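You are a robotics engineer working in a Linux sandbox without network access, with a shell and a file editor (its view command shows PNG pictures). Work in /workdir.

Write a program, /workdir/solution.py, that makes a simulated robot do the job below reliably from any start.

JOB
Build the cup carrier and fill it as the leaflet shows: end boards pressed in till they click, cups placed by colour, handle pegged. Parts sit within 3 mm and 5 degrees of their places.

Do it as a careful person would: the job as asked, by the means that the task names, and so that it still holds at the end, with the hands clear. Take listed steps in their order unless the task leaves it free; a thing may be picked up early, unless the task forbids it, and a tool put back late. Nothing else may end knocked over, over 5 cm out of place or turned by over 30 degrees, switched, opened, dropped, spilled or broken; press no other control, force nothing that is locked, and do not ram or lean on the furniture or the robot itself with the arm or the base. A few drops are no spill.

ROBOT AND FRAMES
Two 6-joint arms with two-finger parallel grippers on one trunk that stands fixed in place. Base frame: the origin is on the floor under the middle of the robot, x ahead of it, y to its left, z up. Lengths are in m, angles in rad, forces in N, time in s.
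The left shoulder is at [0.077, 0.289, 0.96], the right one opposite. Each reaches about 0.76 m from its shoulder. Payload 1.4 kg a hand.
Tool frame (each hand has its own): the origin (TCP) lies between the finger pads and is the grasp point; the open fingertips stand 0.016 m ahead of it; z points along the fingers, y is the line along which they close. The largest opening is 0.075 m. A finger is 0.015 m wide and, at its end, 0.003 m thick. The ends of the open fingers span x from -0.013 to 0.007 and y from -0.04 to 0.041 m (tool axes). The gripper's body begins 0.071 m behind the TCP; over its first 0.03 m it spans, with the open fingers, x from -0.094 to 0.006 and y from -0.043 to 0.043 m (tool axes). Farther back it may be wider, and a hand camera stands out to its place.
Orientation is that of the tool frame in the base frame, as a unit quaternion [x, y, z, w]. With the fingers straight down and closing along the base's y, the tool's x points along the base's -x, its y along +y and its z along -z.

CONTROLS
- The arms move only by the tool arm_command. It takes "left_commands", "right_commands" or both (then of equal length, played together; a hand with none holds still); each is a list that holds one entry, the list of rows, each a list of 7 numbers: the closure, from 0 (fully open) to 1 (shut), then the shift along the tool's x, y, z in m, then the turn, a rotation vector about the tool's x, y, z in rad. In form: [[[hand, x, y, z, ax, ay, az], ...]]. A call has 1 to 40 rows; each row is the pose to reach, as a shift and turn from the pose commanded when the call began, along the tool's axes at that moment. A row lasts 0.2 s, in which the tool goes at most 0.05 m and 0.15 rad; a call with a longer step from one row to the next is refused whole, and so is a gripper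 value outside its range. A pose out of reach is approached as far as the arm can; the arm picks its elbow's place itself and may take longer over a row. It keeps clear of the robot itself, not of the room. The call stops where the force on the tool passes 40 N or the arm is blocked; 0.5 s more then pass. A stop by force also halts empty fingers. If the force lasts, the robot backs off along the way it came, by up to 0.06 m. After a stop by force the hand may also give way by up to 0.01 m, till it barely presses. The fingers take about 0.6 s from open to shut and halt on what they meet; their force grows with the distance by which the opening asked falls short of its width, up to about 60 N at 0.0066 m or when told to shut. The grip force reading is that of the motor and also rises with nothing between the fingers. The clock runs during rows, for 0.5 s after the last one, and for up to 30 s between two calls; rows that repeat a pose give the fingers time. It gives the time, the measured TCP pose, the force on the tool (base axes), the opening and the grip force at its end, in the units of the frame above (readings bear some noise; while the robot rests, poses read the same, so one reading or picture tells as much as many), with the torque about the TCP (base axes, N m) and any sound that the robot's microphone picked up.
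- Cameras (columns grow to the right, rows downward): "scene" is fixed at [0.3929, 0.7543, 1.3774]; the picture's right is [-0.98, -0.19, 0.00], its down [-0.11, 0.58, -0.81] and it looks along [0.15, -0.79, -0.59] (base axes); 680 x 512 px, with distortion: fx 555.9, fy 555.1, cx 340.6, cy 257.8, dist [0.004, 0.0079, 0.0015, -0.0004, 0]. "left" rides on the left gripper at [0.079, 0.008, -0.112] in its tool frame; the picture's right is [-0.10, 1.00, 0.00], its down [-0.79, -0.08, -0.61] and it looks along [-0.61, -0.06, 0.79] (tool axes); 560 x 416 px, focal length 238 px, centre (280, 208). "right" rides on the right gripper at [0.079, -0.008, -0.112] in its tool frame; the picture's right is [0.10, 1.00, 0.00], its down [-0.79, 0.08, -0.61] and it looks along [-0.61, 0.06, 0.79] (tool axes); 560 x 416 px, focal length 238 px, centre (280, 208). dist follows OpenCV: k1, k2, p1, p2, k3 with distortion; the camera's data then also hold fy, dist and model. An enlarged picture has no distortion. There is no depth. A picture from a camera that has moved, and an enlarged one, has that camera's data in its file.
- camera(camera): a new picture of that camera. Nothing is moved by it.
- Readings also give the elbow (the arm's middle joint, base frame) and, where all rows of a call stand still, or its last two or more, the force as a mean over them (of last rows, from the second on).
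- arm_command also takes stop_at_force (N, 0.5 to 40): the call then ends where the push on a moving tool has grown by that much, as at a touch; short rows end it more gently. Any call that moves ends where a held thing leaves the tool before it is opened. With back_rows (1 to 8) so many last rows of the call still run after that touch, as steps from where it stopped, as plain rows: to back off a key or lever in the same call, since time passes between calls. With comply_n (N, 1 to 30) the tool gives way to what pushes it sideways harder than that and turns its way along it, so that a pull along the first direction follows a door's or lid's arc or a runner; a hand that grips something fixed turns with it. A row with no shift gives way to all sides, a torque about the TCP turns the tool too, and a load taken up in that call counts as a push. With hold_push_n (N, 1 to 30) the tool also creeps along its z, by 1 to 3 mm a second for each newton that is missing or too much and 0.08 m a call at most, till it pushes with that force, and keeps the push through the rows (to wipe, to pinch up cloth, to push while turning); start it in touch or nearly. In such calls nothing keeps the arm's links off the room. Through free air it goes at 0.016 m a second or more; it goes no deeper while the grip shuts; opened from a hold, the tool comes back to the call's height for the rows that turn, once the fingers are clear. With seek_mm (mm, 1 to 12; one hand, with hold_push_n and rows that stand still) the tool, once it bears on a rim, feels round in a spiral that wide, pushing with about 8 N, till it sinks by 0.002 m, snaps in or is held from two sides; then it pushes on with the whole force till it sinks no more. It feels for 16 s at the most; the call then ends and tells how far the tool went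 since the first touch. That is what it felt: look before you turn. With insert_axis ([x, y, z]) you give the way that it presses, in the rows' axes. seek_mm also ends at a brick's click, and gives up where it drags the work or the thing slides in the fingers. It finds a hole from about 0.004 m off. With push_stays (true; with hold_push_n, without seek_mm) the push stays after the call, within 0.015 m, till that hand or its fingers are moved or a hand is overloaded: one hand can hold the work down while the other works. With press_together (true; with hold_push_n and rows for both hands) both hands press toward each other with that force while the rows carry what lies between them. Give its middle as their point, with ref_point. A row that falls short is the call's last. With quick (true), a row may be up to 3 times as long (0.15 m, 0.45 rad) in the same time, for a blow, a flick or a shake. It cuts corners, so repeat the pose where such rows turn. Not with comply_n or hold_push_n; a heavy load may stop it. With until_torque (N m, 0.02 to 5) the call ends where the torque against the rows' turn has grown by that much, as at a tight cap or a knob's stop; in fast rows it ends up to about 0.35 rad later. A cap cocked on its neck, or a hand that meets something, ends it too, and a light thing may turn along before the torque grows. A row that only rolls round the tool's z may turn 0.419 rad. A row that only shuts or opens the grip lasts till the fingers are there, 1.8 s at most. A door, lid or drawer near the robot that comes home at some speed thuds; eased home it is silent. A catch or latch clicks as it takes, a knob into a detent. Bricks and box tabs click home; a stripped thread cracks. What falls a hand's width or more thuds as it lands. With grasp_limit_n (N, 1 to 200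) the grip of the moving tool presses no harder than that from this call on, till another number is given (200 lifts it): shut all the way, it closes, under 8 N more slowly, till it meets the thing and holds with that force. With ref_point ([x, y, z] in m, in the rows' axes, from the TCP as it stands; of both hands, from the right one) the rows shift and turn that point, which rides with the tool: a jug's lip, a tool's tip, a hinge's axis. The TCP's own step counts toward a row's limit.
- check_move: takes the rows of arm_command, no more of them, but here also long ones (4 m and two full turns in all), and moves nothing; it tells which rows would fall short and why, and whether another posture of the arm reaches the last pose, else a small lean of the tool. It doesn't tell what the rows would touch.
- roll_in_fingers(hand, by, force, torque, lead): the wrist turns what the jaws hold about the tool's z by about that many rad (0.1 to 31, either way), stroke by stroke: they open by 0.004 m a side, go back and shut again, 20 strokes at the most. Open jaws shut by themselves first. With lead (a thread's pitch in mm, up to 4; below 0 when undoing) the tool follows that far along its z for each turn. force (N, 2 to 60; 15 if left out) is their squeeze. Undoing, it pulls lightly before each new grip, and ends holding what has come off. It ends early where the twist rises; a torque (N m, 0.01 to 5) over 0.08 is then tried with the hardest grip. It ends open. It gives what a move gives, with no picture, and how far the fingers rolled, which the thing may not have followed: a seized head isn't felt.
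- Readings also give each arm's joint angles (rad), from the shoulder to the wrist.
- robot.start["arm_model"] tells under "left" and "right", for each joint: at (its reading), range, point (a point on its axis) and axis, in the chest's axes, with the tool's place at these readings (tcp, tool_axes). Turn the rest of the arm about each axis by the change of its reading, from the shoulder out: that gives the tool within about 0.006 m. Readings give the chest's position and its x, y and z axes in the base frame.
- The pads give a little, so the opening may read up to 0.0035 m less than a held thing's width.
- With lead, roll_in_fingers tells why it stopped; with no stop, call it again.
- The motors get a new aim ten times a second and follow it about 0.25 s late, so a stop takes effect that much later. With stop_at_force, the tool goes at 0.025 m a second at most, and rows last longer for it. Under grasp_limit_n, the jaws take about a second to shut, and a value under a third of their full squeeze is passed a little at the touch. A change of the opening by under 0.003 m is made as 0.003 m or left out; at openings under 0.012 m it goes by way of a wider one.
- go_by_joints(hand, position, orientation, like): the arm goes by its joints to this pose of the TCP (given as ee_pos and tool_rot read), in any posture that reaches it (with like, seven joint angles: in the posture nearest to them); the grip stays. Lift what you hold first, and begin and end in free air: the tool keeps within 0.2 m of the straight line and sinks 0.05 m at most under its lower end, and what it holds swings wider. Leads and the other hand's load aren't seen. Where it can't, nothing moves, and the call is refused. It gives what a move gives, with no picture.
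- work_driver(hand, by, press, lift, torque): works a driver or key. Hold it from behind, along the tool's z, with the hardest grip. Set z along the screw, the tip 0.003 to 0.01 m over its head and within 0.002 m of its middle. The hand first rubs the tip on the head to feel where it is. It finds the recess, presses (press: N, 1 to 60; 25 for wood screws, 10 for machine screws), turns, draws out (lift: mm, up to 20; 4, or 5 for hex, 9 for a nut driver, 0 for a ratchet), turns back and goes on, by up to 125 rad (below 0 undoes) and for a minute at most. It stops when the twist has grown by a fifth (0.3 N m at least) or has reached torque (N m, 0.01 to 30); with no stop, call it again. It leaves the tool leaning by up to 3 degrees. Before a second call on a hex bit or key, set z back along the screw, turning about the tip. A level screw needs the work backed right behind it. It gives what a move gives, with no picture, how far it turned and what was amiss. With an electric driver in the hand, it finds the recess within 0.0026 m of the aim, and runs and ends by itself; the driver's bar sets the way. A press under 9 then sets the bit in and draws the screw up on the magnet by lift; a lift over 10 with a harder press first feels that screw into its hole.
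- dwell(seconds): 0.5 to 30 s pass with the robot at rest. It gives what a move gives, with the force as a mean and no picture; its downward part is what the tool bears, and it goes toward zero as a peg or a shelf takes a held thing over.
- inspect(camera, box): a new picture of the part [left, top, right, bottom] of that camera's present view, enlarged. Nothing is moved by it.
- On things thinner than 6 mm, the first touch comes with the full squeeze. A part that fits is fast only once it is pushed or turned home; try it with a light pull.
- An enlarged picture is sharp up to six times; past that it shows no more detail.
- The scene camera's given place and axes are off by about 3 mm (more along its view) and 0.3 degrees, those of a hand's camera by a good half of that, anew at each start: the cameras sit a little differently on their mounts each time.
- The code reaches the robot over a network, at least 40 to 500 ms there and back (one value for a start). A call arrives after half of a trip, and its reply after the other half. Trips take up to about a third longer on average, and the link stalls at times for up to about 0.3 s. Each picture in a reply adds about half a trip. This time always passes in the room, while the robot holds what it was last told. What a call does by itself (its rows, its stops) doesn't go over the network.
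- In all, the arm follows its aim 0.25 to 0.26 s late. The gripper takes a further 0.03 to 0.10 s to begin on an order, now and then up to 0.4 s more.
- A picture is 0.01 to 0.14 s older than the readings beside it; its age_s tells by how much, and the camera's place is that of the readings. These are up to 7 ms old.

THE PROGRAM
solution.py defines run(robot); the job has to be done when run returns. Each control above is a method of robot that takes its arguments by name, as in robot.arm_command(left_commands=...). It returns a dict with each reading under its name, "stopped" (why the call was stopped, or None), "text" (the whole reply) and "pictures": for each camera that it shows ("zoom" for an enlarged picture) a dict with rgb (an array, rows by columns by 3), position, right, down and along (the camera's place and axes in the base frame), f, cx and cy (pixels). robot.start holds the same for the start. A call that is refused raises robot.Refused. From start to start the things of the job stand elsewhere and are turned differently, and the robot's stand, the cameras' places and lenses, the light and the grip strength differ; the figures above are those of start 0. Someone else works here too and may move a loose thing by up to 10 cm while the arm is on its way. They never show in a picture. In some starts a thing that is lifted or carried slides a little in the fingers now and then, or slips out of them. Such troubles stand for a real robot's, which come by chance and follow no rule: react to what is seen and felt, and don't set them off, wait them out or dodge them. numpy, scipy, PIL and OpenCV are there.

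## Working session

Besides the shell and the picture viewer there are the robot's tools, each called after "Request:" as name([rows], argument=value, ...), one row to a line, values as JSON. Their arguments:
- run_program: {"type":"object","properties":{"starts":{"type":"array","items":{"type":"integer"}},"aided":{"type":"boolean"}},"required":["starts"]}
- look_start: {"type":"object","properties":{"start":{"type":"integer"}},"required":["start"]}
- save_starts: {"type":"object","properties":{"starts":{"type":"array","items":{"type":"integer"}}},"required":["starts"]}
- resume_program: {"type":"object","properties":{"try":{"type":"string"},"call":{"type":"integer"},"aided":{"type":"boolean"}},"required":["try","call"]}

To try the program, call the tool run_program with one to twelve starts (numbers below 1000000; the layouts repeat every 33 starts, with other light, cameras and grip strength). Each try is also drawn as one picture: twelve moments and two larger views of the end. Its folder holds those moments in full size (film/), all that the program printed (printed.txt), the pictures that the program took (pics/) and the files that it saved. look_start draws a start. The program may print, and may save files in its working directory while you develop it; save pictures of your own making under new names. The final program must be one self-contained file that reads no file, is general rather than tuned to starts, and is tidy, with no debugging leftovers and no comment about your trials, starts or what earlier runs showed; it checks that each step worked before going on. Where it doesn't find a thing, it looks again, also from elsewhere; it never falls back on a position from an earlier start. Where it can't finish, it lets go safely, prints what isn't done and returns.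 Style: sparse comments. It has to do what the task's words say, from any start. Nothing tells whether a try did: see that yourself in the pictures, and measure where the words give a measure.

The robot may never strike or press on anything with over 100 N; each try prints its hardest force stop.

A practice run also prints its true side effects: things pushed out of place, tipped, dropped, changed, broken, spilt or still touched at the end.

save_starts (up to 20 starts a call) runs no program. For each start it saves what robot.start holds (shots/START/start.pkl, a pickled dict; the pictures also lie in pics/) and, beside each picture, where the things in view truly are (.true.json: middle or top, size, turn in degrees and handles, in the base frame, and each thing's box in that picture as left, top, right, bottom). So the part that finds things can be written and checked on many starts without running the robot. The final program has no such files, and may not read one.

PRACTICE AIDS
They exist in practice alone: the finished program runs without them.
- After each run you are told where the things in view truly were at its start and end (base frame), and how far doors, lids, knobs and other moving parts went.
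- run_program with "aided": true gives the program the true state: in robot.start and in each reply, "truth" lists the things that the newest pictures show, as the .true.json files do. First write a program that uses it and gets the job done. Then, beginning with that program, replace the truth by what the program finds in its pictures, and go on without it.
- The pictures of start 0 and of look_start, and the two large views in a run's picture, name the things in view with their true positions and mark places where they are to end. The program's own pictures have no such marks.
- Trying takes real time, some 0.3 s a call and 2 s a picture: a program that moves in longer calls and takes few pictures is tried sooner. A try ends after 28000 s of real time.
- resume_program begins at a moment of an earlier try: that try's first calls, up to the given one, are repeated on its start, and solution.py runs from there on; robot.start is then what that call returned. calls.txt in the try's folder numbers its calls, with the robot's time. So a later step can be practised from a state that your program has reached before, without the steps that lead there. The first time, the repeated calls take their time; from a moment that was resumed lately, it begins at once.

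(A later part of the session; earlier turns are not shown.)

```bash
cd /workdir/dev/src; cat a_geom.py b_shapes.py e_find.py
```

```text
import contextlib
import itertools
import math
import re
from collections import Counter

import cv2
import numpy as np
from scipy import ndimage
from scipy.optimize import least_squares
from scipy.spatial import cKDTree
from scipy.spatial.transform import Rotation

MM = 1e-3
DEG = math.pi / 180
TABLE = 0.73
EX, EY, EZ = np.eye(3)
DOWN = np.diag([-1.0, 1.0, -1.0, 1.0])
norm, inv = np.linalg.norm, np.linalg.inv


class Failed(Exception):
    pass


class Upset(Failed):
    """A trouble that another go may mend; `lost` has to be looked for once it has come `patience` times."""

    def __init__(self, text, lost=None, patience=1):
        super().__init__(text)
        self.lost, self.patience = lost, patience


class Stopped(Upset):
    pass


class Slid(Upset):
    pass


# ---------------------------------------------------------------- poses

def first(items):
    return items[0]


def ramp(x, lo, hi):
    return np.clip((x - lo) / (hi - lo), 0, 1)


def unit(v):
    return v / np.maximum(norm(v, axis=-1, keepdims=True), 1e-12)


def wrap(a, period=2 * math.pi):
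    return (a + period / 2) % period - period / 2


def pose(p=(0, 0, 0), r=(0, 0, 0)):
    T = np.eye(4)
    T[:3, :3] = r if np.ndim(r) == 2 else cv2.Rodrigues(np.array(r, float))[0]
    T[:3, 3] = p
    return T


def shift(x=0.0, y=0.0, z=0.0):
    return pose((x, y, z))


def turn(x=0.0, y=0.0, z=0.0):
    return pose(r=(x, y, z))


def flat(x, y, yaw, z=TABLE):
    return pose((x, y, z), (0, 0, yaw))


def hanging(x, y, z, heading=0.0, lean=0.0, sway=0.0):
    """A tool pose with the fingers down; angles in degrees, a lean takes the fingertips toward the heading."""
    return flat(x, y, heading * DEG, z) @ turn(y=-lean * DEG) @ turn(x=sway * DEG) @ DOWN


def twist(T):
    return np.r_[T[:3, 3], Rotation.from_matrix(T[:3, :3]).as_rotvec()]


def untwist(d):
    return pose(d[:3], d[3:])


def apply(T, X):
    return np.asarray(X) @ T[:3, :3].T + T[:3, 3]


def yaw_of(T):
    return math.atan2(T[1, 0], T[0, 0])


def levelled(T):
    return flat(*T[:2, 3], yaw_of(T))


def between(A, B, s):
    return A @ untwist(s * twist(inv(A) @ B))


def spread(xy, z, tilt, yaw):
    return np.array([xy * MM, xy * MM, z * MM, tilt * DEG, tilt * DEG, yaw * DEG])
# ---------------------------------------------------------------- shapes of the parts (drawn in mm)

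def trapezoids(loops, normal):
    u = unit(np.cross(normal, np.eye(3)[np.argmin(np.abs(normal))]))
    v = np.cross(normal, u)
    a = np.vstack(loops)
    b = np.vstack([np.roll(loop, -1, 0) for loop in loops])
    ua, ub = a @ u, b @ u
    cuts = np.unique(np.round(ua, 4))
    out = []
    for lo, hi in zip(cuts, cuts[1:]):
        k = (ua - (lo + hi) / 2) * (ub - (lo + hi) / 2) < 0
        p, q = (a[k] + (b[k] - a[k]) * ((c - ua[k]) / (ub[k] - ua[k]))[:, None] for c in (lo, hi))
        order = np.argsort((p + q) @ v)
        out += [[p[i], q[i], q[j], p[j]] for i, j in zip(order[::2], order[1::2])]
    return out


def band(lower, upper):
    n = len(lower)
    return [[np.array([lower[i], lower[(i + 1) % n], upper[(i + 1) % n], upper[i]])] for i in range(n)]


def tube(rings):
    return [face for lower, upper in zip(rings, rings[1:]) for face in band(lower, upper)]


def solid(rings, holes=(), pockets=()):
    """Faces of a body lofted through rings; holes run right through it, pockets open at its last ring."""
    faces = tube(rings)
    for h in (*holes, *pockets):
        faces += tube([ring[::-1] for ring in h])
    faces.append([rings[0][::-1]] + [h[0] for h in holes])
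    faces.append([rings[-1]] + [h[-1][::-1] for h in (*holes, *pockets)])
    return faces + [[h[0]] for h in pockets]


class Shape:
    """A mesh: quads that hide things, and edges with the normals of their two faces."""

    def __init__(self, faces, hue=None, grain=4):
        self.hue = hue
        quads, normals, sides = [], [], {}
        for loops in faces:
            loops = [p[norm(p - np.roll(p, 1, 0), axis=1) > 1e-6] for p in loops]
            area = np.cross(loops[0], np.roll(loops[0], -1, 0)).sum(0) if len(loops[0]) > 2 else np.zeros(3)
            if norm(area) < 1e-6:
                continue
            n = unit(area)
            simple = len(loops) == 1 and len(loops[0]) <= 4
            parts = [loops[0][[0, 1, 2, -1]]] if simple else trapezoids(loops, n)
            quads += parts
            normals += [n] * len(parts)
            for p in loops:
                keys = [tuple(x) for x in np.round(p, 4)]
                for a, b in zip(keys, keys[1:] + keys[:1]):
                    sides[a, b] = n
        edges = [(a, b, n, sides[b, a]) for (a, b), n in sides.items()
                 if a < b and (b, a) in sides and n @ sides[b, a] < 0.9995]
        self.a, self.b, self.n1, self.n2 = np.array(edges).transpose(1, 0, 2) * [[[MM]], [[MM]], [[1]], [[1]]]
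        self.sharp = (self.n1 * self.n2).sum(1) < 0.87
        self.quads, self.normals = np.array(quads) * MM, np.array(normals)
        self.lo, self.hi = self.quads.min((0, 1)), self.quads.max((0, 1))
        self.centre, self.radius = (self.lo + self.hi) / 2, norm(self.hi - self.lo) / 2
        self.corners = np.array(list(itertools.product(*zip(self.lo, self.hi))))
        dots = np.vstack([scatter(quad, n, grain * MM) for quad, n in zip(self.quads, self.normals)])
        keep = np.unique(np.round(dots[:, :3] / (0.6 * grain * MM)), axis=0, return_index=True)[1]
        self.dots, self.facing = dots[keep, :3], dots[keep, 3:]


def scatter(quad, normal, gap):
    a, b, c, d = quad
    u = np.linspace(0, 1, int(max(norm(b - a), norm(c - d)) / gap) + 2)[:, None, None]
    v = np.linspace(0, 1, int(max(norm(d - a), norm(c - b)) / gap) + 2)[:, None]
    X = ((a + u * (b - a)) * (1 - v) + (d + u * (c - d)) * v).reshape(-1, 3)
    return np.c_[X, np.tile(normal, (len(X), 1))]


def oblong(hx, hy, z, x=0, y=0, cut=0):
    pts = [(hx, cut - hy), (hx, hy - cut), (hx - cut, hy), (cut - hx, hy),
           (-hx, hy - cut), (-hx, cut - hy), (cut - hx, -hy), (hx - cut, -hy)]
    return np.array([(x + a, y + b, z) for a, b in (pts if cut else pts[1::2])], float)


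def circle(r, z, x=0, n=32):
    a = np.arange(n) * 2 * math.pi / n
    return np.c_[x + r * np.cos(a), r * np.sin(a), np.full(n, float(z))]


def block(x0, x1, y0, y1, z0, z1):
    return solid([oblong((x1 - x0) / 2, (y1 - y0) / 2, z, (x0 + x1) / 2, (y0 + y1) / 2) for z in (z0, z1)])


def plate(half, thick, holes=()):
    """An upright board along x from the right half of its outline: rows of (x, z, bevel, up)."""
    half = np.array([(*p, 0, 0)[:4] for p in half], float)
    x, z, bevel, up = np.vstack([half, half[::-1] * [-1, 1, 1, 1]]).T
    face = z - bevel * up
    rings = [np.c_[x, y + 0 * x, h] for y, h in
             ((thick / 2, face), (thick / 2 - bevel, z), (bevel - thick / 2, z), (-thick / 2, face))]
    return solid(rings, holes)


def notch(x, width, mouth, root, cut, bevel=0):
    up = 1 if mouth > root else -1
    h = up * width / 2
    pts = [(x + h + up * cut, mouth, bevel, up), (x + h, mouth - up * cut), (x + h, root),
           (x - h, root), (x - h, mouth - up * cut), (x - h - up * cut, mouth, bevel, up)]
    return [p for p in pts if p[0] > 0]


def window(hx, hz, z, y):
    return oblong(hx, hz, 0, 0, z)[:, [0, 2, 1]] + [0, y, 0]


def pocket(hx, hy, x, y, cut):
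    return [oblong(hx, hy, 6, x, y), oblong(hx, hy, 14 - cut, x, y), oblong(hx + cut, hy + cut, 14, x, y)]


PITCH = 62
HOLE_Z = 122
PEG_X = 107
END_EDGE = [(74, 50), (40, 66), (18.5, 100), (18.5, 131), (11.5, 138)]
CUP_WALL = [(18.6, 0), (21.7, 8), (23.5, 36), (24.4, 72), (21.3, 72), (0.1, 8)]

BASE = Shape(solid([oblong(116, 77, z, cut=5) for z in (0, 14)], pockets=(
    [pocket(107.5, 3.4, 0, y, 1) for y in (-PITCH, 0, PITCH)]
    + [pocket(4.3, 10.3, x, y, 1) for x in (-93, 93) for y in (-31, 31)])), 'wood')
LONG = Shape(plate([(106, 0, 1, -1), (107, 1), (107, 50, 1, 1)] + notch(93, 9, 50, 29, 2, 1)
                   + notch(31, 9, 50, 29, 2, 1), 6), 'wood')
CROSS = Shape(plate(notch(0, 7.2, 0, 21, 2) + notch(PITCH, 7.2, 0, 21, 2) + [(74, 0), (74, 42)], 8), 'wood')
END = Shape(plate(notch(0, 7.2, 8, 29, 2) + [(21, 8), (21, 1.5), (22.5, 0), (39.5, 0), (41, 1.5), (41, 8)]
                  + notch(PITCH, 7.2, 8, 29, 2) + [(74, 8)] + END_EDGE, 8,
                  [[window(7.5 + c, 8.6 + c, HOLE_Z, y) for c, y in ((1.2, 4), (0, 2.8), (0, -2.8), (1.2, -4))]]),
            'wood')
BAR = Shape(solid([oblong(122, 7, z, cut=2.5) for z in (-8, 8)],
                  [[circle(r, z, x, 16) for r, z in ((3.3, -8), (3.3, 7.5), (3.8, 8))] for x in (-PEG_X, PEG_X)]), 'wood')
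PEG = Shape(solid([circle(r, z, n=24) for r, z in
                   ((1.8, -24), (3, -21.5), (3, 0), (6.8, 0), (6.8, 22.5), (4.9, 25))]), 'red')
CUPS = {hue: Shape(solid([circle(r, z) for r, z in CUP_WALL]), hue) for hue in ('blue', 'white', 'green')}
RACK = Shape(block(-56, 56, -125, 125, 0, 20), 'dark')
LEAFLET = Shape(solid([oblong(2, 210, 0, 2), oblong(2, 210, 265, 142)]), 'white', 8)
STAND = Shape(solid([oblong(50, 22, z) for z in (0, 30)],
                    [[circle(3.5, z, x, 12) for z in (0, 30)] for x in (-25, 25)]), 'wood')

# The finger, in tool axes: (height over the TCP, its back edge in x, its thickness).
FINGER_CUTS = [(-16, -5, 3), (0, -19, 6), (10, -29, 8), (30, -60, 16), (45, -96, 23), (62, -96, 25)]
FINGERS = [Shape(solid([oblong((6.5 - x) / 2, t / 2, -h, (6.5 + x) / 2, side * t / 2)
                        for h, x, t in FINGER_CUTS[::-1]])) for side in (-1, 1)]
PALM = Shape(block(-96, 7, -44, 44, -90, -62) + solid([circle(32, z, -44, 8) for z in (-200, -90)]), grain=9)
BOOM = Shape(block(-15, 70, -14, 14, -128, -115) + block(66, 102, -26, 26, -140, -106), grain=9)
LIMBS = [Shape(block(-45, 45, -45, 45, -40, 300), grain=25), Shape(block(-40, 285, -40, 40, -20, 95), grain=25),
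         Shape(block(-35, 42, -40, 40, -105, 38) + block(42, 100, -30, 30, -102, -25), grain=20)]
TRUNK = Shape(block(-100, 155, -390, 390, 795, 855) + block(-60, 20, -40, 40, 855, 1400)
              + block(0, 115, 245, 355, 855, 990) + block(0, 115, -355, -245, 855, 990), grain=15)
# ---------------------------------------------------------------- finding things on the table

CELL = 2 * MM
ANYWHERE = np.array([[0.1, -0.76], [1.0, 0.76]])
LOOSE, STRAY = spread(3, 0, 0, 2), spread(3, 3, 2, 2)


def lattice(bounds):
    return np.stack(np.meshgrid(*(np.arange(lo, hi, CELL) for lo, hi in bounds.T), indexing='ij'), -1)


def overhead(views, hues, spots, z, known):
    """A map of the level z: 1 where the views show one of the hues, -1 where they show another, 0 where unseen."""
    total, weight = np.zeros((2,) + spots.shape[:2], np.float32)
    for view in views:
        T = inv(view.eye.world())
        P = (spots @ T[:3, :2].T + (T[:3, 2] * z + T[:3, 3])).astype(np.float32)
        uv = view.pixels(P).astype(np.float32)
        free = 1 - view.cover(known).astype(np.float32)
        score = (2 * np.max([hue_score(view.tone(0.7), hue) for hue in hues], 0) - 1) * free
        w = (P[..., 2] > 0.05) * (0.4 / norm(P, axis=-1)) ** 3
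        total += w * cv2.remap(score.astype(np.float32), uv, None, cv2.INTER_LINEAR)
        weight += w * cv2.remap(free, uv, None, cv2.INTER_LINEAR)
    return total / (weight + 0.02)


def table_bounds(views):
    spots = lattice(ANYWHERE)
    cloth = ndimage.binary_opening(overhead(views, ['cloth'], spots, TABLE, []) > 0.3, np.ones((7, 7)))
    labels, count = ndimage.label(cloth)
    if not count:
        raise Failed('the table is not in sight')
    sizes = np.bincount(labels.ravel())[1:]
    return np.percentile(spots[np.isin(labels, 1 + np.flatnonzero(sizes > 0.3 * sizes.max()))], [0.2, 99.8], axis=0)


def footprint(root, nodes):
    quads = np.vstack([apply(inv(root.world()) @ n.world(), n.shape.quads) for n in nodes])[..., 1::-1] / CELL
    half = int(norm(quads, axis=-1).max()) + 7
    inner = np.zeros((2 * half + 1,) * 2, np.uint8)
    for quad in np.round((quads + half) * 16).astype(np.int32):
        cv2.fillConvexPoly(inner, quad, 1, shift=4)
    inner = ndimage.binary_fill_holes(inner)
    away = ndimage.distance_transform_edt(~inner)
    ring = (away > 1) & (away < 5.5)
    return (inner / inner.sum() - 0.7 * ring / ring.sum()).astype(np.float32), half


def likely_places(views, root, nodes, known, bounds, level, period):
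    """Poses on the table at which the nodes' footprint stands out, best first."""
    template, half = footprint(root, nodes)
    spots = lattice(bounds + [[-half * CELL], [half * CELL]])
    hues = {n.shape.hue for n in nodes}
    seen = overhead(views, hues, spots, TABLE + level,
                    [n for n in known if n.shape.hue in hues or corners(n)[:, 2].max() > TABLE + level])
    best, yaws = np.full((2,) + seen.shape, -1, np.float32)
    for yaw in np.arange(0, period + 1e-6, min(2.5 / half, 0.26)):
        M = cv2.getRotationMatrix2D((half, half), yaw / DEG, 1)
        score = cv2.filter2D(seen, -1, cv2.warpAffine(template, M, template.shape))
        yaws[score > best] = yaw
        best = np.maximum(best, score)
    best[((spots < bounds[0]) | (spots > bounds[1])).any(-1)] = -1
    while best.max() > 0.35:
        k = np.unravel_index(best.argmax(), best.shape)
        yield flat(*spots[k], yaws[k])
        best[norm(spots - spots[k], axis=-1) < 0.014] = -1


def evidence(views, nodes, hiders, fit):
    """From 0 to 1: how well edges and hues bear the nodes out; blur takes some of the hue from a small thing."""
    areas, hues = np.transpose([v.shows(n, hiders) for v in views for n in nodes])
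    share, count = fit.support(nodes)
    gain = 1.2 + 7 / math.sqrt(areas.max() + 50)
    return share * min(1, gain * hues.sum() / (areas.sum() + 1e-6)) * count / (count + 2)


def weigh(views, root, nodes, known, play):
    """Fits nodes that ride on `root` to the views that show them best, and tells the evidence for them."""
    hiders = known + nodes
    chosen = sorted(views, key=lambda v: -v.shows(nodes[len(nodes) // 2], hiders)[0])[:4]
    eyes = {v.eye: v.eye.T for v in chosen if len(chosen) > 1}
    fit = Fit(chosen, nodes, hiders, {root: play, **dict.fromkeys(eyes, spread(1.5, 1.5, 0.4, 0.4))})
    worth = evidence(chosen, nodes, hiders, fit)
    settle(eyes)
    taken = any(n.shape is k.shape and norm(n.middle() - k.middle()) < 0.9 * min(n.shape.hi - n.shape.lo)
                for n in nodes for k in known)
    return 0.0 if taken else worth


def search(views, root, nodes, known, bounds, level, period, play=spread(8, 0, 0, 5), count=5):
    """Puts `root` where the views show its nodes best, and tells the evidence for that."""
    best = 0.0, root.T
    for place in itertools.islice(likely_places(views, root, nodes, known, bounds, level, period), count):
        for yaw in (0, math.pi)[:1 + (period > math.pi)]:
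            root.T = place @ turn(z=yaw)
            best = max(best, (weigh(views, root, nodes, known, play), root.T), key=first)
    root.T = best[1]
    return best[0]


class Relief:
    """The height of the things at each spot of the table."""

    def __init__(self, things):
        X, self.tops = np.vstack([n.dots() for n in things]), np.full((300, 400), TABLE)
        np.maximum.at(self.tops, self.cells(X), X[:, 2])

    def cells(self, X):
        cells = ((X[..., :2] - ANYWHERE[0]) / 0.004).astype(int).clip(0, np.subtract(self.tops.shape, 1))
        return cells[..., 0], cells[..., 1]

    def under(self, X):
        """How much air there is under each point."""
        return X[..., 2] - self.tops[self.cells(X)]


class Traces:
    """The patches of a hue and the edges in a view that the known things don't account for."""

    def __init__(self, view, hue, known, bounds):
        self.view, self.from_world = view, inv(view.eye.world())
        P = apply(self.from_world, np.vstack([n.dots() for n in known]))
        P = P[view.inside(view.pixels(P)) & (P[:, 2] > 0.02)]
        depth, fresh = np.ones((2, *view.rgb.shape[:2]), np.float32)
        np.minimum.at(depth, tuple(np.round(view.pixels(P)).astype(int).T[::-1]), P[:, 2])
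        depth = cv2.erode(depth, np.ones((5, 5))) * (1 - view.cover([]))
        for line in (Outline(view, n, known, 2) for n in known):
            fresh[tuple(np.round(line.locate()).astype(int).T[::-1])] = 0
        down, right = np.gradient(view.tone(0.7), axis=(0, 1))
        edges = ((right + 1j * down) ** 2).mean(2)
        strength, own = abs(edges) ** 0.5, hue_score(view.tone(0.7), hue)
        spots = view.on_level(np.indices(view.size).T, TABLE)[..., :2]
        plain = ((spots > bounds[0] + 0.006) & (spots < bounds[1] - 0.006)).all(-1)
        plain = plain * (1 - view.cover([n for n in known if n.shape is LEAFLET]))
        edges *= (ramp(strength - ndimage.gaussian_filter(strength, 2.5), 0.002, 0.025) / (abs(edges) + 1e-9)
                  * cv2.erode(fresh, np.ones((4, 4))) * own.clip(0.3) * plain)
        area = own * (1 + plain * (1 - view.cover([n for n in known if n.shape.hue == hue]))) - 1
        self.depth, self.maps = depth, np.dstack([area, edges.real, edges.imag])

    def blur(self, sigma):
        maps = cv2.GaussianBlur(self.maps.astype(np.float32), (0, 0), sigma) * np.float32([1, sigma + 1, sigma + 1])
        self.blurred = np.dstack([maps, self.depth])

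    def score(self, poses, marks):
        """How much of the traces a part would account for at each pose; marks are (point, two normals, way)."""
        T = (self.from_world @ poses).astype(np.float32)
        P, n1, n2, way = (np.einsum('pij,kj->pki', T[:, :3, :3], m, optimize=True) for m in marks)
        P += T[:, None, :3, 3]
        uv, z = self.view.pixels(P), np.maximum(P[..., 2], 0.1)
        area, cos, sin, depth = np.moveaxis(sample(self.blurred, uv), -1, 0)
        front = np.maximum(-np.minimum((n1 * P).sum(-1), (n2 * P).sum(-1)), 0)
        u, v = np.moveaxis(way[..., :2] - way[..., 2:] * P[..., :2] / z[..., None], -1, 0)
        along = (cos * (v * v - u * u) - 2 * sin * u * v) / (np.hypot(u, v) + 1e-9)
        worth = np.where(marks[3].any(1), (front > 0) * along, area * front / z) / z
        return (worth * (self.view.inside(uv) & (z < depth + 0.01))).sum(1)


def marks_on(shape, random, count=120):
    """Sample points on the faces and on the sharp edges of a shape, weighted by what they stand for."""
    k = random.choice(len(shape.dots), count)
    faces = shape.dots[k], *[shape.facing[k] * len(shape.dots) * (3.5 * MM) ** 2 / count] * 2, 0 * shape.dots[k]
    length = norm(shape.b - shape.a, axis=1) * shape.sharp
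    k = random.choice(len(length), count, p=length / length.sum())
    way = (shape.b - shape.a)[k]
    edges = (shape.a[k] + way * random.random((count, 1)), shape.n1[k], shape.n2[k],
             unit(way) * length.sum() * EDGE_WORTH / count)
    return np.concatenate([faces, edges], 1).astype(np.float32)


EDGE_WORTH = 5 * MM


def jolted(poses, centre, shifts, turns):
    moves = np.tile(np.eye(4), (len(poses), 1, 1))
    moves[:, :3, :3] = Rotation.from_rotvec(turns).as_matrix()
    moves[:, :3, 3] = centre + shifts - moves[:, :3, :3] @ centre
    return poses @ moves


def fallen_poses(views, part, known, bounds, count=8000):
    """Poses in which a part may have come to rest, best first: many guesses, each of which climbs by itself."""
    shape, random = part.shape, np.random.default_rng(len(views))
    traces, marks = [Traces(view, shape.hue, known, bounds) for view in views], marks_on(shape, random)
    relief = Relief([n for n in known if n.shape is not LEAFLET])

    def judge(poses):
        X = np.einsum('pij,kj->pki', poses[:, :3, :3], marks[0], optimize=True) + poses[:, None, :3, 3]
        poses[:, 2, 3] -= np.minimum(X[..., 2].min(1) - TABLE, np.maximum(relief.under(X).min(1), 0))
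        return sum(t.score(poses, marks) for t in traces)

    poses = np.tile(part.world(), (count, 1, 1))
    level = Rotation.from_euler('yxz', np.c_[random.integers(4, size=(count, 2)) * math.pi / 2, random.uniform(0, 7, count)])
    poses[::2, :3, :3] = level.as_matrix()[::2]
    poses[:, :3, 3] = part.middle() - poses[:, :3, :3] @ shape.centre
    wildness = random.random((count, 1)) ** 2
    poses[:, :3, 3] += random.normal(size=(count, 3)) * (0.1 * wildness + 0.01 * EZ)
    poses = jolted(poses, shape.centre, 0, random.normal(size=(count, 3)) * wildness * random.random((count, 1)))
    for sigma, keep, rounds in ((4, 800, 16), (2.5, 250, 40), (1.3, 80, 80)):
        for t in traces:
            t.blur(sigma)
        worth = judge(poses)
        poses, worth = poses[np.argsort(-worth)[:keep]], -np.sort(-worth)[:keep]
        for _ in range(rounds):
            d = random.normal(size=(keep, 6)) * (random.random((keep, 6)) < 0.4) * sigma * 7 ** random.random((keep, 1)) * MM
            turns = d[:, 3:] / (shape.radius ** 2 - ((shape.hi - shape.lo) / 2) ** 2) ** 0.5
            turns[:, 0] += math.pi / 2 * random.integers(4, size=keep) * (random.random(keep) < 0.1)
            trial = jolted(poses, shape.centre, d[:, :3], turns)
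            gain = judge(trial) - worth
            poses[gain > 0], worth = trial[gain > 0], worth + np.maximum(gain, 0)
    spy('fallen', (-np.sort(-worth)[:50:5] * 1e3).round(1))  #DBG
    while worth.max() > 0:
        best = poses[worth.argmax()]
        yield best
        worth[norm(apply(inv(best), poses[:, :3, :3] @ shape.centre + poses[:, :3, 3]) - shape.centre, axis=1) < 0.005] = 0


def comb(views, part, known, bounds):
    """Looks for a part that may lie anyhow near where it was; tells the evidence for the pose that it gives it."""
    best, foot, centre = (0.0, part.world()), part.parent, part.shape.centre
    candidates = list(itertools.islice(fallen_poses([v for v in views if v.zoom == 1], part, known, bounds), 4))
    part.T, foot.play = np.eye(4), STRAY
    for T, roll in itertools.product(candidates, range(0, 360, 90 if part.shape is BAR else 180)):
        foot.T = T @ pose(centre) @ turn(x=roll * DEG) @ pose(-centre)
        best = max(best, (weigh(views, foot, [part], known, 2 * STRAY), foot.T), key=first)
    foot.T = best[1]
    up = foot.T[2, :3]
    if abs(up).max() > 0.996 and part.shape.hue == 'wood' and corners(part)[:, 2].min() < TABLE + 4 * MM:
        part.T = pose(r=foot.T[:3, :3]) @ pose(r=np.cross(np.round(up), up))
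        part.T[2, 3] = -corners(part, part.T)[:, 2].min()
        foot.T, foot.play = flat(*foot.T[:2, 3], 0), LOOSE
    return best[0]
```

```bash
cd /workdir/dev/src; cat g_survey.py h_stock.py k_cell.py
```

```text
# ---------------------------------------------------------------- the first look round

SURVEY = [(0.35, 0.10, 1.01, -10, 6, 0), (0.44, 0.12, 1.04, -15, 28, 0), (0.46, 0.30, 1.04, 0, 28, 0),
          (0.36, 0.34, 1.01, 5, 0, 0), (0.42, 0.24, 0.98, -90, 12, 0), (0.40, 0.12, 1.0, 60, 0, -20),
          (0.33, 0.36, 1.0, -50, 35, 0)]
PARKED = (0.28, 0.48, 1.0, 0, 0, 0)


def stance(hand, numbers):
    return hanging(*np.multiply(numbers, [1, hand.side, 1, hand.side, 1, hand.side]))


def calibrate(hands, base, sightings):
    """Fits the arms' errors and the base's place to sightings (hand, joints, camera pose from the base, doubt)."""
    start = base.T
    weights = [np.linalg.cholesky(inv(0.3 * doubt + np.diag(spread(0.4, 0.4, 0.07, 0.07) ** 2))).T
               for *_, doubt in sightings]

    def misses(x):
        for hand, errors in zip(hands, x[3:].reshape(2, -1)):
            hand.set_errors(errors)
        base.T = start @ flat(*x[:3] * 0.03, 0)
        return np.r_[np.concatenate([keep * W @ twist(inv(base.T @ seen) @ hand.pose_at(q) @ hand.eye.T)
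                                     for (hand, q, seen, _), W, keep in zip(sightings, weights, kept)]), x]

    kept, x = np.ones(len(sightings)), np.zeros(3 + 2 * len(ERRORS))
    while True:
        x = least_squares(misses, x, method='lm', ftol=1e-3).x
        errors = norm(misses(x)[:-len(x)].reshape(-1, 6), axis=1)
        spy('calibration', errors.round(1), round(x @ x))  #DBG
        if errors.max() < 6:
            return kept.sum(), x @ x
        kept[errors.argmax()] = 0


def sighting(hand, q, view, base):
    fit = Fit([view], [base], [base], {view.eye: spread(15, 15, 2, 2)})
    if evidence([view], [base], [base], fit) > 0.65 and fit.support([base])[1] > 40:
        return [(hand, q, inv(base.T) @ view.eye.T, fit.covariance)]
    return []


def survey(hands, base):
    """Takes pictures all over the table, and learns from the base in them how each arm is off."""
    shots, sightings = [], []
    for hand in hands:
        hand.slack = np.eye(4)
        hand.jump(stance(hand, PARKED))
    for hand in hands:
        for numbers in SURVEY:
            hand.jump(stance(hand, numbers))
            shots.append((hand, hand.q, hand.view().freeze()))
        hand.jump(stance(hand, PARKED))
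    for hand in hands:
        for _, q, view in (shot for shot in shots if shot[0] is hand):
            found = Node('base', BASE)
            if search([view], found, [found], [], ANYWHERE * [0.8, 0.45], 0.014, math.pi, spread(15, 15, 4, 5), 3) > 0.75:
                if not sightings:
                    base.T = flat(*found.T[:2, 3], yaw_of(found.T))
                found.T = found.T @ turn(z=0 if found.T[:, 0] @ base.T[:, 0] > 0 else math.pi)
                sightings += sighting(hand, q, view, found)
            if sum(s[0] is hand for s in sightings) > 1:
                break
    for final in (False, False, True):
        if len({s[0] for s in sightings}) < 2:
            return None
        kept, strain = calibrate(hands, base, sightings)
        for hand, q, view in shots:
            view.eye.T = hand.pose_at(q) @ hand.eye.T
        if not final:
            sightings = [s for shot in shots for s in sighting(*shot, base)]
    for hand in hands:
        hand.refresh()
    fair = kept >= max(7, len(sightings) - 2) and strain < 90 and min(
        sum(s[0] is hand for s in sightings) for hand in hands) > 2
    return [view for *_, view in shots] if fair else None
# ---------------------------------------------------------------- what is on the table

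SEEN = 0.45
IN_RACK = np.array([2 * MM, 0.5 * MM, 0, 1.5 * DEG, 0, 0.4 * DEG])

# The ways in which a thing may rest: its pose over its foot, the level that shows best (mm), its period in yaw.
RESTS = {BASE: [(shift(), 14, 180)], BAR: [(shift(z=8 * MM), 12, 180)], STAND: [(shift(), 29, 180)],
         PEG: [(shift(z=6.8 * MM) @ turn(y=math.pi / 2), 7, 360), (shift(z=30 * MM), 48, 0)],
         CROSS: [(shift(), 30, 180)], **{shape: [(shift(), 66, 0)] for shape in CUPS.values()}}


def loose(name, shape, T=None):
    return Node(name, shape, RESTS.get(shape, [[None]])[0][0], Node('foot', T=T, play=LOOSE))


def set_free(node):
    node.parent, node.T = Node('foot', T=node.world(), play=LOOSE), np.eye(4)


def seated(T, parent, play):
    node = Node('seat', T=T, parent=parent, play=play)
    node.seat = T
    return node


def hunt(views, node, known, bounds):
    """Looks for a loose thing; tells the evidence for the place that it gives it."""
    found = []
    for node.T, level, period in RESTS[node.shape]:
        worth = search(views, node.parent, [node], known, bounds, level * MM, period * DEG, spread(8, 0, 0, 8))
        found.append((worth, node.T, node.parent.T))
    worth, node.T, node.parent.T = max(found, key=first)
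    return worth


def find_leaflet(views, leaflet, known, bounds):
    best = 0, None
    spots = lattice(bounds)
    white = overhead(views, ['white'], spots, TABLE + 5 * MM, known)
    cloth = np.maximum(overhead(views, ['cloth'], spots, TABLE, known), 0)
    for yaw in np.arange(-40, 41, 1.5):
        strip = np.zeros((231, 231), np.float32)
        strip[116:126, 10:221] = 1 / 2110
        strip = cv2.warpAffine(strip, cv2.getRotationMatrix2D((115, 115), yaw, 1), strip.shape)
        score = cv2.filter2D(white, -1, strip) + cv2.filter2D(cloth, -1, strip[::-1, ::-1].copy())
        k = np.unravel_index(score.argmax(), score.shape)
        best = max(best, (score[k], flat(*spots[k], yaw * DEG)), key=first)
    if best[0] > 0:
        leaflet.parent.T = best[1]
        Fit(views, [leaflet], known, {leaflet.parent: spread(10, 0, 0, 3)})
    return best[0]


class Stock:
    """The things of the job, as the survey's pictures show them."""

    def __init__(self, views, base):
        self.bounds, self.base = table_bounds(views), base
        self.rack = loose('rack', RACK)
        names = ['long slat'] * 3 + ['cross slat'] * 2 + ['end board'] * 2
        self.plates = [Node(name, shape, parent=seated(shift(0, (k - 3) * 36 * MM, 6 * MM), self.rack.parent, IN_RACK))
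                       for k, (name, shape) in enumerate(zip(names, [LONG] * 3 + [CROSS] * 2 + [END] * 2))]
        self.cups = [loose(hue + ' cup', CUPS[hue]) for hue in ('green', 'blue', 'white') for _ in range(2)]
        self.bar, self.stand = loose('handle bar', BAR), loose('peg block', STAND)
        self.leaflet, self.pegs = loose('leaflet', LEAFLET), [loose('peg', PEG) for _ in range(2)]
        self.things, self.all = [base], [base]
        self.enter(search(views, self.rack.parent, self.plates, self.things, self.bounds, 0.04, 2 * math.pi),
                   self.rack, *self.plates)
        self.enter(find_leaflet(views, self.leaflet, self.things, self.bounds), self.leaflet)
        for node in [*self.cups, self.bar, self.stand, *self.pegs]:
            self.enter(hunt(views, node, self.things, self.bounds), node)

    def enter(self, worth, *nodes):
        spy(nodes[0].name, round(worth, 2), nodes[0].middle())  #DBG
        self.all += nodes
        self.things += nodes if worth > SEEN else ()
# ---------------------------------------------------------------- the two hands among the things

DROOP = 0.035
IN_PLANE = np.array([1, 0, 1, 0, 1, 0])
SLIPPING = np.array([6 * MM, 1 * MM, 6 * MM, 0.7 * DEG, 6 * DEG, 0.7 * DEG])


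def has_slid(T, least):
    """Whether a pose differs from none by more than so many mm or degrees."""
    return max(norm(twist(T)[:3]) / MM, norm(twist(T)[3:]) / DEG) > least


def slips(hand):
    """Ways in which a part may have slid in the fingers: out of them, round, or downward."""
    down = -hand.tool.T[2, :3] * [1, 0, 1]
    return ([shift(z=(10 + z) * MM) @ turn(y=angle * DEG) @ shift(z=-10 * MM)
             for angle in (0, -7, 7, -18, 18, -35, 35) for z in (0, 13)]
            + [pose(down * far * MM) @ turn(y=angle * DEG) for far in (13, 24, 35, 46) for angle in (0, -8, 8)])


def pinched(part):
    """Whether some of a held part is between the finger pads."""
    x, _, z = apply(part.parent.T @ part.T, part.shape.dots).T
    return ((z < 17 * MM) & (x > -0.025) & (x < 8 * MM)).any()


class Cell:
    """Moves the hands about and keeps what is known of the things up to date."""

    def __init__(self, robot):
        self.hands = [Hand(robot, 'left', 1), Hand(robot, 'right', -1)]
        self.things, self.stock, self.bounds = [], [], ANYWHERE
        self.clicked, self.fallen, self.missed = set(), set(), Counter()

    def other(self, hand):
        return self.hands[hand is self.hands[0]]

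    def family(self, node):
        """The things that share a foot with this one, and so move with it."""
        return [n for n in self.things if n.chain()[-1] is node.chain()[-1]]

    def space(self, hand, without=(), shy=True):
        things = [n for n in self.things if n not in (*without, hand.load)]
        return Space(hand, things, self.other(hand) if shy else None)

    def spaces(self, *without):
        return [self.space(hand, without, shy=False) for hand in self.hands]

    def way_to(self, hand, goal):
        """A way with room for the load to slide down in the fingers, or else with less."""
        hulls, space = [hull_at(hand.width)], self.space(hand)
        for droop in (0, DROOP) if hand.load else ():
            hulls.append(np.vstack([hulls[-1], apply(inv(hand.tool.T), hand.load.dots() - droop * EZ)]))
        hull = hulls[len(hulls) // 2]
        legs = route(space, hand.q, goal, hulls[2], [0.012]) if hand.load else None
        legs = legs or route(space, hand.q, goal, hull)
        if legs is None and (apart := space.apart(hand.q, hull)) < 0.01:
            space.shyness += apart - 0.01
            legs = route(space, hand.q, goal, hull)
        return legs

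    def follow(self, hand, legs):
        for leg, pace in zip(legs, (0.6, 1, 0.45)):
            if leg:
                start = hand.q
                hand.drive(leg, pace)
                if hand.adrift and leg is legs[1]:
                    hand.jump(hand.aim)
                if norm(hand.tool.T[:3, 3] - hand.pose_at(leg[-1])[:3, 3]) > 0.035 and not hand.adrift:
                    hand.drive(leg[-2::-1] + [start], 0.5)
                    raise Upset(f'the {hand.name} hand was held up on its way')

    def try_travel(self, hand, goal):
        legs = self.way_to(hand, goal)
        if legs is not None:
            spy('travel', hand.name, [len(leg) for leg in legs])  #DBG
            self.follow(hand, legs)
        return legs is not None

    def travel(self, hand, goal):
        hand.slack = between(np.eye(4), hand.slack, 0.6)
        hand.refresh()
        if not (self.try_travel(hand, goal) or self.try_park(self.other(hand)) and self.try_travel(hand, goal)):
            raise Upset(f'the {hand.name} hand has no clear way')

    def try_park(self, hand):
        T = stance(hand, PARKED)
        return norm((hand.tool.T - T)[:3, 3]) < 0.04 or self.try_travel(hand, backward(hand.side, T)[0])

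    def park(self, hand):
        if not (self.try_park(hand) or self.try_park(self.other(hand)) and self.try_park(hand)):
            raise Upset(f'the {hand.name} hand has no clear way back')

    def make_room(self, hand, joints):
        space = self.space(hand)
        space.things = space.other
        if min(space.gap(q, hull_at(OPEN), 0) for q in joints) < 0.018:
            self.park(self.other(hand))

    def look(self, sights, subject, guesses=()):
        """Takes a picture for each (hand, points to show) and fits the hands and the things near them to these."""
        views = [hand.view(focus, self.other(hand).body) for hand, focus in sights]
        spy_look(self, views, sights, subject, guesses)  #DBG
        return self.match(views, sights, subject, guesses)

    def match(self, views, sights, subject, guesses):
        centre = np.vstack([focus for _, focus in sights]).mean(0)
        nodes = [n for n in self.things if n.shape is not LEAFLET and norm(n.middle() - centre) < n.shape.radius + 0.12]
        free = {m: m.play for n in nodes + [hand.tool for hand, _ in sights] for m in n.chain() if m.play is not None}
        before = {n: n.T for n in free}
        priors = {n: T for n, T in before.items() if n.seat is None}
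        held = next((hand for hand in self.hands if hand.load is subject), None)

        def attempt(start, stages):
            settle(start)
            fit = Fit(views, nodes, self.things, free, stages, priors)
            shares = [fit.support(nodes, view)[0] for view in views]
            merit = np.mean(shares) + 0.5 * fit.support([subject])[0] - 2e-4 * fit.cost
            return merit, min(shares), fit, {n: n.T for n in free}

        tries = [attempt(before, FINE), attempt(before, COARSE)]
        if max(tries, key=first)[1] < 0.7 or max(tries, key=first)[2].support([subject])[0] < 0.55:
            tries.append(attempt(before, WIDE))
        _, _, fit, poses = max(tries, key=first)
        settle(poses)
        share = fit.support([subject])[0]
        if held and share < max(0.55, subject.share - 0.05):
            guesses = slips(held)
        for _ in range(2):
            if not self.reconsider(views, subject, guesses, bool(held), share):
                break
            _, _, fit, _ = attempt({n: n.T for n in free}, COARSE if held else FINE)
            share = fit.support([subject])[0]
        spy('look', [round(v.zoom, 1) for v in views], [round(fit.support(nodes, v)[0], 2) for v in views], round(fit.cost), *[tw(inv(before[h.tool]) @ h.tool.T) for h, _ in sights], [round(t[0], 2) for t in tries], round(share, 2), [round(fit.support([subject], v)[0], 2) for v in views])  #DBG
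        spy_fit(self, views, fit, subject)  #DBG
        subject.share = fit.support([subject])[0]
        for node in nodes:
            family = self.family(node)
            if node is family[0] and node.shape not in (RACK, STAND) and node.chain()[-1].name == 'foot':
                astray = fit.support(family)[1] > 15 and evidence(views, family, self.things, fit) < 0.25
            else:
                astray = node is subject and fit.support([node])[1] > 15 and subject.share < 0.3
            if astray:
                settle(before)
                raise Upset(f'the {node.name} is not where it was', None if held and node is subject else node)
        for hand in self.hands:
            hand.trust()
        return fit

    def reconsider(self, views, part, guesses, held, share):
        """Tries other ways in which a part may sit in its seat or in the fingers; tells whether one is better."""
        seat, tries = part.parent, [(share + 0.04 + 0.04 * (held and len(views) < 2), part.parent.T)]
        for guess in guesses:
            seat.T = seat.seat @ guess
            play, prior = (SLIPPING, {seat: seat.T}) if held else (seat.play, None)
            share, count = Fit(views, [part], self.things, {seat: play}, COARSE, prior).support([part])
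            slid = inv(seat.seat) @ seat.T
            if count > 15 and (not held or has_slid(slid, 5) and pinched(part)):
                tries.append((share - norm(slid[:3, 3]), seat.T))
        seat.T = max(tries, key=first)[1]
        better = seat.T is not tries[0][1]
        if better and held:
            seat.seat = untwist(twist(seat.T) * IN_PLANE)
        if better: spy('reconsidered', tw(tries[0][1]), tw(seat.T), round(tries[0][0], 2), round(max(tries, key=first)[0], 2))  #DBG
        return better

    def watch(self, hand, points, worker_joints):
        """Takes a hand to where its camera sees the points from another side than the working hand's does."""
        worker, centre = self.other(hand), points.mean(0)
        ghosts = [n for q in worker_joints for n in worker.ghost(q)]
        own = unit(centre - worker.eye.world()[:3, 3])
        eye, hull = hand.eye.T, hull_at(hand.width)
        ahead = [shift(*-(eye[:3, 3] + distance * unit(np.array([-0.24, side, 1]))))
                 for distance in (0.25, 0.3, 0.37) for side in (-0.4, 0, 0.4)]
        tools = np.array([hanging(*centre, heading, lean, sway) for heading in range(-120, 121, 15)
                          for lean in (10, 25, 40, 52, 63) for sway in (-20, 0, 20)])
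        tools = np.vstack([(tools[:, None] @ np.array(ahead)).reshape(-1, 4, 4), [hand.tool.T]])
        joints, margin = hand.joints_for(tools)
        sight = centre - (tools @ eye)[:, :3, 3]
        cost = (2 * abs(unit(sight) @ own) ** 2 + 4 * norm(sight, axis=1) + 2 * abs(unit(sight)[:, 2] + 0.5)
                + 0.1 * abs(joints - hand.q).sum(1))
        cost[-1] -= 0.3
        space, choices = self.space(hand, shy=False), []
        space.other = tree_of(*(n.dots() for n in ghosts))
        for k in [k for k in np.argsort(cost) if margin[k] > 0.1][:500]:
            if len(choices) > 5 and cost[k] > min(choices)[0]:
                break
            if space.gap(joints[k], hull) > 0.02:
                hand.tool.T = tools[k]
                choices.append((cost[k] + 4 - 4 * hand.lens.sees(points, self.things + ghosts[:7], 6 * MM).mean(), k))
        hand.refresh()
        for _, k in sorted(choices)[:8]:
            spy('watch', round(_, 1), k, sight[k])  #DBG
            if k == len(tools) - 1 or self.try_travel(hand, joints[k]):
                return True
        if not self.try_park(hand):
            raise Upset(f'the {hand.name} hand has no clear way back')
        return False

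    def outlooks(self, spot):
        """The free hands: one where it is, then each at the stances that face the spot best."""
        hands = [hand for hand in self.hands if not hand.load]
        yield min(hands, key=lambda h: norm(h.tool.T[:3, 3] - spot))
        stances = [(hand, stance(hand, numbers)) for hand in hands for numbers in SURVEY]
        for hand, T in sorted(stances, key=lambda s: norm(apply(inv(s[1] @ s[0].eye.T), spot) * [1, 1, 0.5])):
            goal = backward(hand.side, T)[0]
            self.make_room(hand, [goal])
            if self.try_travel(hand, goal):
                hand.slack = np.eye(4)
                hand.refresh()
                yield hand

    def seek(self, views, node, family, known, bounds):
        """Looks for a thing as it should stand on the table."""
        foot, parts = node.chain()[-1], [n for n in family if n.shape is not RACK]
        foot.play = LOOSE
        if len(family) > 1 or node.shape is BASE:
            return search(views, foot, parts, known, bounds, 0.04 if len(parts) > 2 else 0.014, 2 * math.pi)
        return hunt(views, node, known, bounds) if node.shape in RESTS else 0.0

    def check_others(self, views, lost):
        """What seems lost may have dragged something along, or be hidden by something else that was moved."""
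        for node in sorted(self.things, key=lambda n: norm(n.middle() - lost.middle())):
            family, foot = self.family(node), node.parent
            if node is family[0] and node.shape in RESTS and lost not in family and node not in self.fallen:
                known, was = [n for n in self.things if n not in (*family, lost)], {node: node.T, foot: foot.T}
                near = np.clip(node.middle()[:2] + [[-0.13], [0.13]], *self.bounds)
                worth = weigh(views, foot, family, known, LOOSE) if norm(node.middle() - lost.middle()) < 0.3 else 1
                if worth > SEEN or self.seek(views, node, family, known, near) < max(0.55, worth + 0.15):
                    settle(was)
                else: spy('MOVED', node.name, tw(was[foot]), tw(foot.T))  #DBG

    def has_left(self, views, part):
        """Whether a part is missing from its seat, while what it sat in stands where it was."""
        host, others = self.family(part)[0], [n for n in self.things if n is not part]
        return (sum(view.shows(part, others)[0] for view in views) > 500
                and weigh(views, host.parent, [host], [n for n in others if n is not host], LOOSE) > SEEN
                and weigh(views, part.parent, [part], others, part.parent.play) < 0.25)

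    def find_again(self, node):
        """Looks for a thing, with all that rests on it; a part that seems to have fallen has to be found so twice."""
        foot, was_seen = node.chain()[-1], node in self.things
        family = [n for n in self.stock if n.chain()[-1] is foot]
        known, was = [n for n in self.things if n not in family], {node: node.T, foot: foot.T}
        spot, views, guess, combed = node.middle(), [], None, 0
        near = np.clip(spot[:2] + [[-0.18], [0.18]], *self.bounds) if was_seen else self.bounds
        may_fall = was_seen and family == [node] and node.shape in KINDS
        was_seated = was_seen and node is not family[0]
        for count, hand in enumerate(self.outlooks(spot), 1):
            foci = [None] + ([] if guess is None or not hand.lens.sees(guess, []).any() else [guess])
            views += [hand.view(focus, self.other(hand).body).freeze() for focus in foci]
            if was_seen and count < 6:
                self.check_others(views, node)
            if was_seated and count > 1 and self.has_left(views, node):
                set_free(node)
                return self.find_again(node)
            worth = self.seek(views, node, family, known, near if count < 6 else self.bounds)
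            if may_fall and node.shape.hue == 'wood' and (Relief(known).under(node.dots()) < -8 * MM).mean() > 0.15:
                worth = 0
            spy('again', node.name, count, round(worth, 2), node.middle())  #DBG
            found = count > was_seated and worth > max(SEEN, 0.65 - 0.04 * count + 0.12 * may_fall, combed)
            if not found and may_fall and count > 2 and count % 2:
                settle(was)
                combed = comb(views, node, known, self.bounds)
                spy('combed', round(combed, 2), tw(node.world()))  #DBG
                found = (combed > max(0.55, worth - 0.05) and guess is not None
                         and norm(node.middle() - guess.mean(0)) < 0.008)
                guess = corners(node)
                self.fallen |= {node} if found else set()
            spy_views(views, family, known)  #DBG
            if found:
                self.things += [n for n in family if n not in self.things]
                return None
            settle(was)
        raise Failed(f'the {node.name} was not found')
```

View /workdir/runs/034_start87/look0786.jpg

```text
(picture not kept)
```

```bash
cd /workdir; ls runs/034_start87/*.png runs/034_start87/*.txt; ls runs/034_start87/pics | head -40 | tr '\n' ' '; ls runs/034_start87/ck*.pkl | head -3; cat dev/spy.py dev/dbg.py
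```

```text
runs/034_start87/calls.txt
runs/034_start87/film.png
runs/034_start87/log.txt
runs/034_start87/printed.txt
000_left.json 000_left.png 000_right.json 000_right.png 000_scene.json 000_scene.png 004_left.json 004_left.png 007_left.json 007_left.png 009_left.json 009_left.png 011_left.json 011_left.png 013_left.json 013_left.png 016_left.json 016_left.png 018_left.json 018_left.png 022_right.json 022_right.png 024_right.json 024_right.png 027_right.json 027_right.png 029_right.json 029_right.png 031_right.json 031_right.png 034_right.json 034_right.png 036_right.json 036_right.png 043_left.json 043_left.png 045_zoom.json 045_zoom.png 058_zoom.json 058_zoom.png runs/034_start87/ck0032.pkl
runs/034_start87/ck0088.pkl
runs/034_start87/ck0105.pkl
import os,time,pickle,io
def spy(*a): print('  .',*a,flush=True)
def spy_reply(hand,reply): pass
def spy_look(*a): pass
def spy_fit(*a): pass
def checkpoint(*a): pass
def tw(T): d=twist(T); return np.round(np.r_[d[:3]*1e3,d[3:]/DEG],1)
def _named():
    G=globals();N={k:v for k,v in G.items() if isinstance(v,Shape) or (isinstance(v,type) and k in('Node','View','Hand','Job','Stock','Cell','Grasp','Option'))}
    for k in('FINGERS','LIMBS'): N.update({f'{k}{i}':s for i,s in enumerate(G[k])})
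    N.update({f'g{j}_{i}':g for j,k in enumerate(KINDS.values()) for i,g in enumerate(k.grasps)})
    N.update({f'o{j}_{i}':g for j,k in enumerate(KINDS.values()) for i,g in enumerate(k.close_grasps+k.odd_grasps)})
    N.update({'cup'+k:s for k,s in CUPS.items()});return N
def dump(obj,f):
    ids={id(v):k for k,v in _named().items()}
    class P(pickle.Pickler):
        def persistent_id(s,o): return 'robot' if hasattr(type(o),'is_robot') and not isinstance(o,type) else ids.get(id(o))
    with open(f,'wb') as o: P(o).dump(obj)
def undump(f,robot=None):
    N=_named();N['robot']=robot
    class U(pickle.Unpickler):
        def persistent_load(s,k): return N[k]
    return U(open(f,'rb')).load()
def draw(view,nodes,hiders,sc=2,fit=None,gain=.7):
    im=cv2.resize((255*(view.rgb/255.)**gain).astype(np.uint8),None,fx=sc,fy=sc,interpolation=cv2.INTER_CUBIC)
    for o in ([o for o in fit.lines if o.view is view] if fit else [Outline(view,n,hiders,7) for n in nodes]):
        if not len(o.X):continue
        uv=o.locate()
        if not fit:o.aim()
        for i,(u,a,s) in enumerate(zip(uv,o.along,o.span)):
            col=(0,255,255) if not fit else (0,255,0) if o.hold[i]>.4 else (255,0,255)
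            p,q=[tuple(np.round(((u+k*a*s*.15+.5)*sc-.5)*16).astype(int)) for k in (-1,1)]
            cv2.line(im,p,q,col,1,cv2.LINE_AA,4)
    return im
def spy_move(*a): pass
def spy_views(*a): pass
def upgrade(job):
    if not hasattr(job,'missed'): job.missed=Counter();job.clicked={n for n in job.home if n.shape is END}
    return job
_up=upgrade
def upgrade(job):
    _up(job)
    if not hasattr(job,'rakes'): job.rakes=Counter()
    return job
import glob,pickle,json,sys,time
for f in sorted(glob.glob('/workdir/dev/src/*.py')): exec(compile(open(f).read(),f,'exec'),globals())
exec(open("/workdir/dev/spy.py").read())
np.set_printoptions(precision=4,suppress=True,linewidth=190)
def load(s): return pickle.load(open(f'/workdir/shots/{s}/start.pkl','rb'))
def truth(s):
    T={}
    for c in ['scene','left','right']:
        for t in json.load(open(f'/workdir/shots/{s}/pics/000_{c}.true.json'))['things']: T[(t['name'],tuple(t['centre']))]=t
    return list(T.values())
def tnodes(tr):
    N={}
    g=lambda n:[t for t in tr if t['name']==n]
    t=g('carrier base')[0];N['base']=Node('base',BASE,flat(*t['centre'][:2],t['yaw']*DEG))
    L=g('long slat');C=g('cross slat')
    pts=np.array([t['centre'][:2] for t in sorted(L+C,key=lambda t:t['centre'][1])]);d=unit(pts[-1]-pts[0]);yaw=math.atan2(d[1],d[0])-math.pi/2
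    c=pts.mean(0)+d*.036
    N['rack']=Node('rack',RACK,flat(*c,yaw))
    for i,s in enumerate([LONG]*3+[CROSS]*2+[END]*2): N[f'p{i}']=Node(f'p{i}',s,shift(0,(i-3)*.036,.006),N['rack'])
    t=g('handle bar')[0];N['bar']=Node('bar',BAR,flat(*t['centre'][:2],t['yaw']*DEG,.738))
    for i,t in enumerate(g('tall tea cup')): N[f'c{i}']=Node(f'c{i}',CUPS['white'],flat(*t['centre'][:2],0))
    return N
def grid(ims,cols,f='/workdir/dev/v/a.png'):
    h=max(i.shape[0] for i in ims);w=max(i.shape[1] for i in ims)
    ims=[np.pad(i,((0,h-i.shape[0]),(0,w-i.shape[1]),(0,0))) for i in ims]
    while len(ims)%cols: ims.append(ims[0]*0)
    cv2.imwrite(f,np.vstack([np.hstack(ims[i:i+cols]) for i in range(0,len(ims),cols)])[...,::-1])
```

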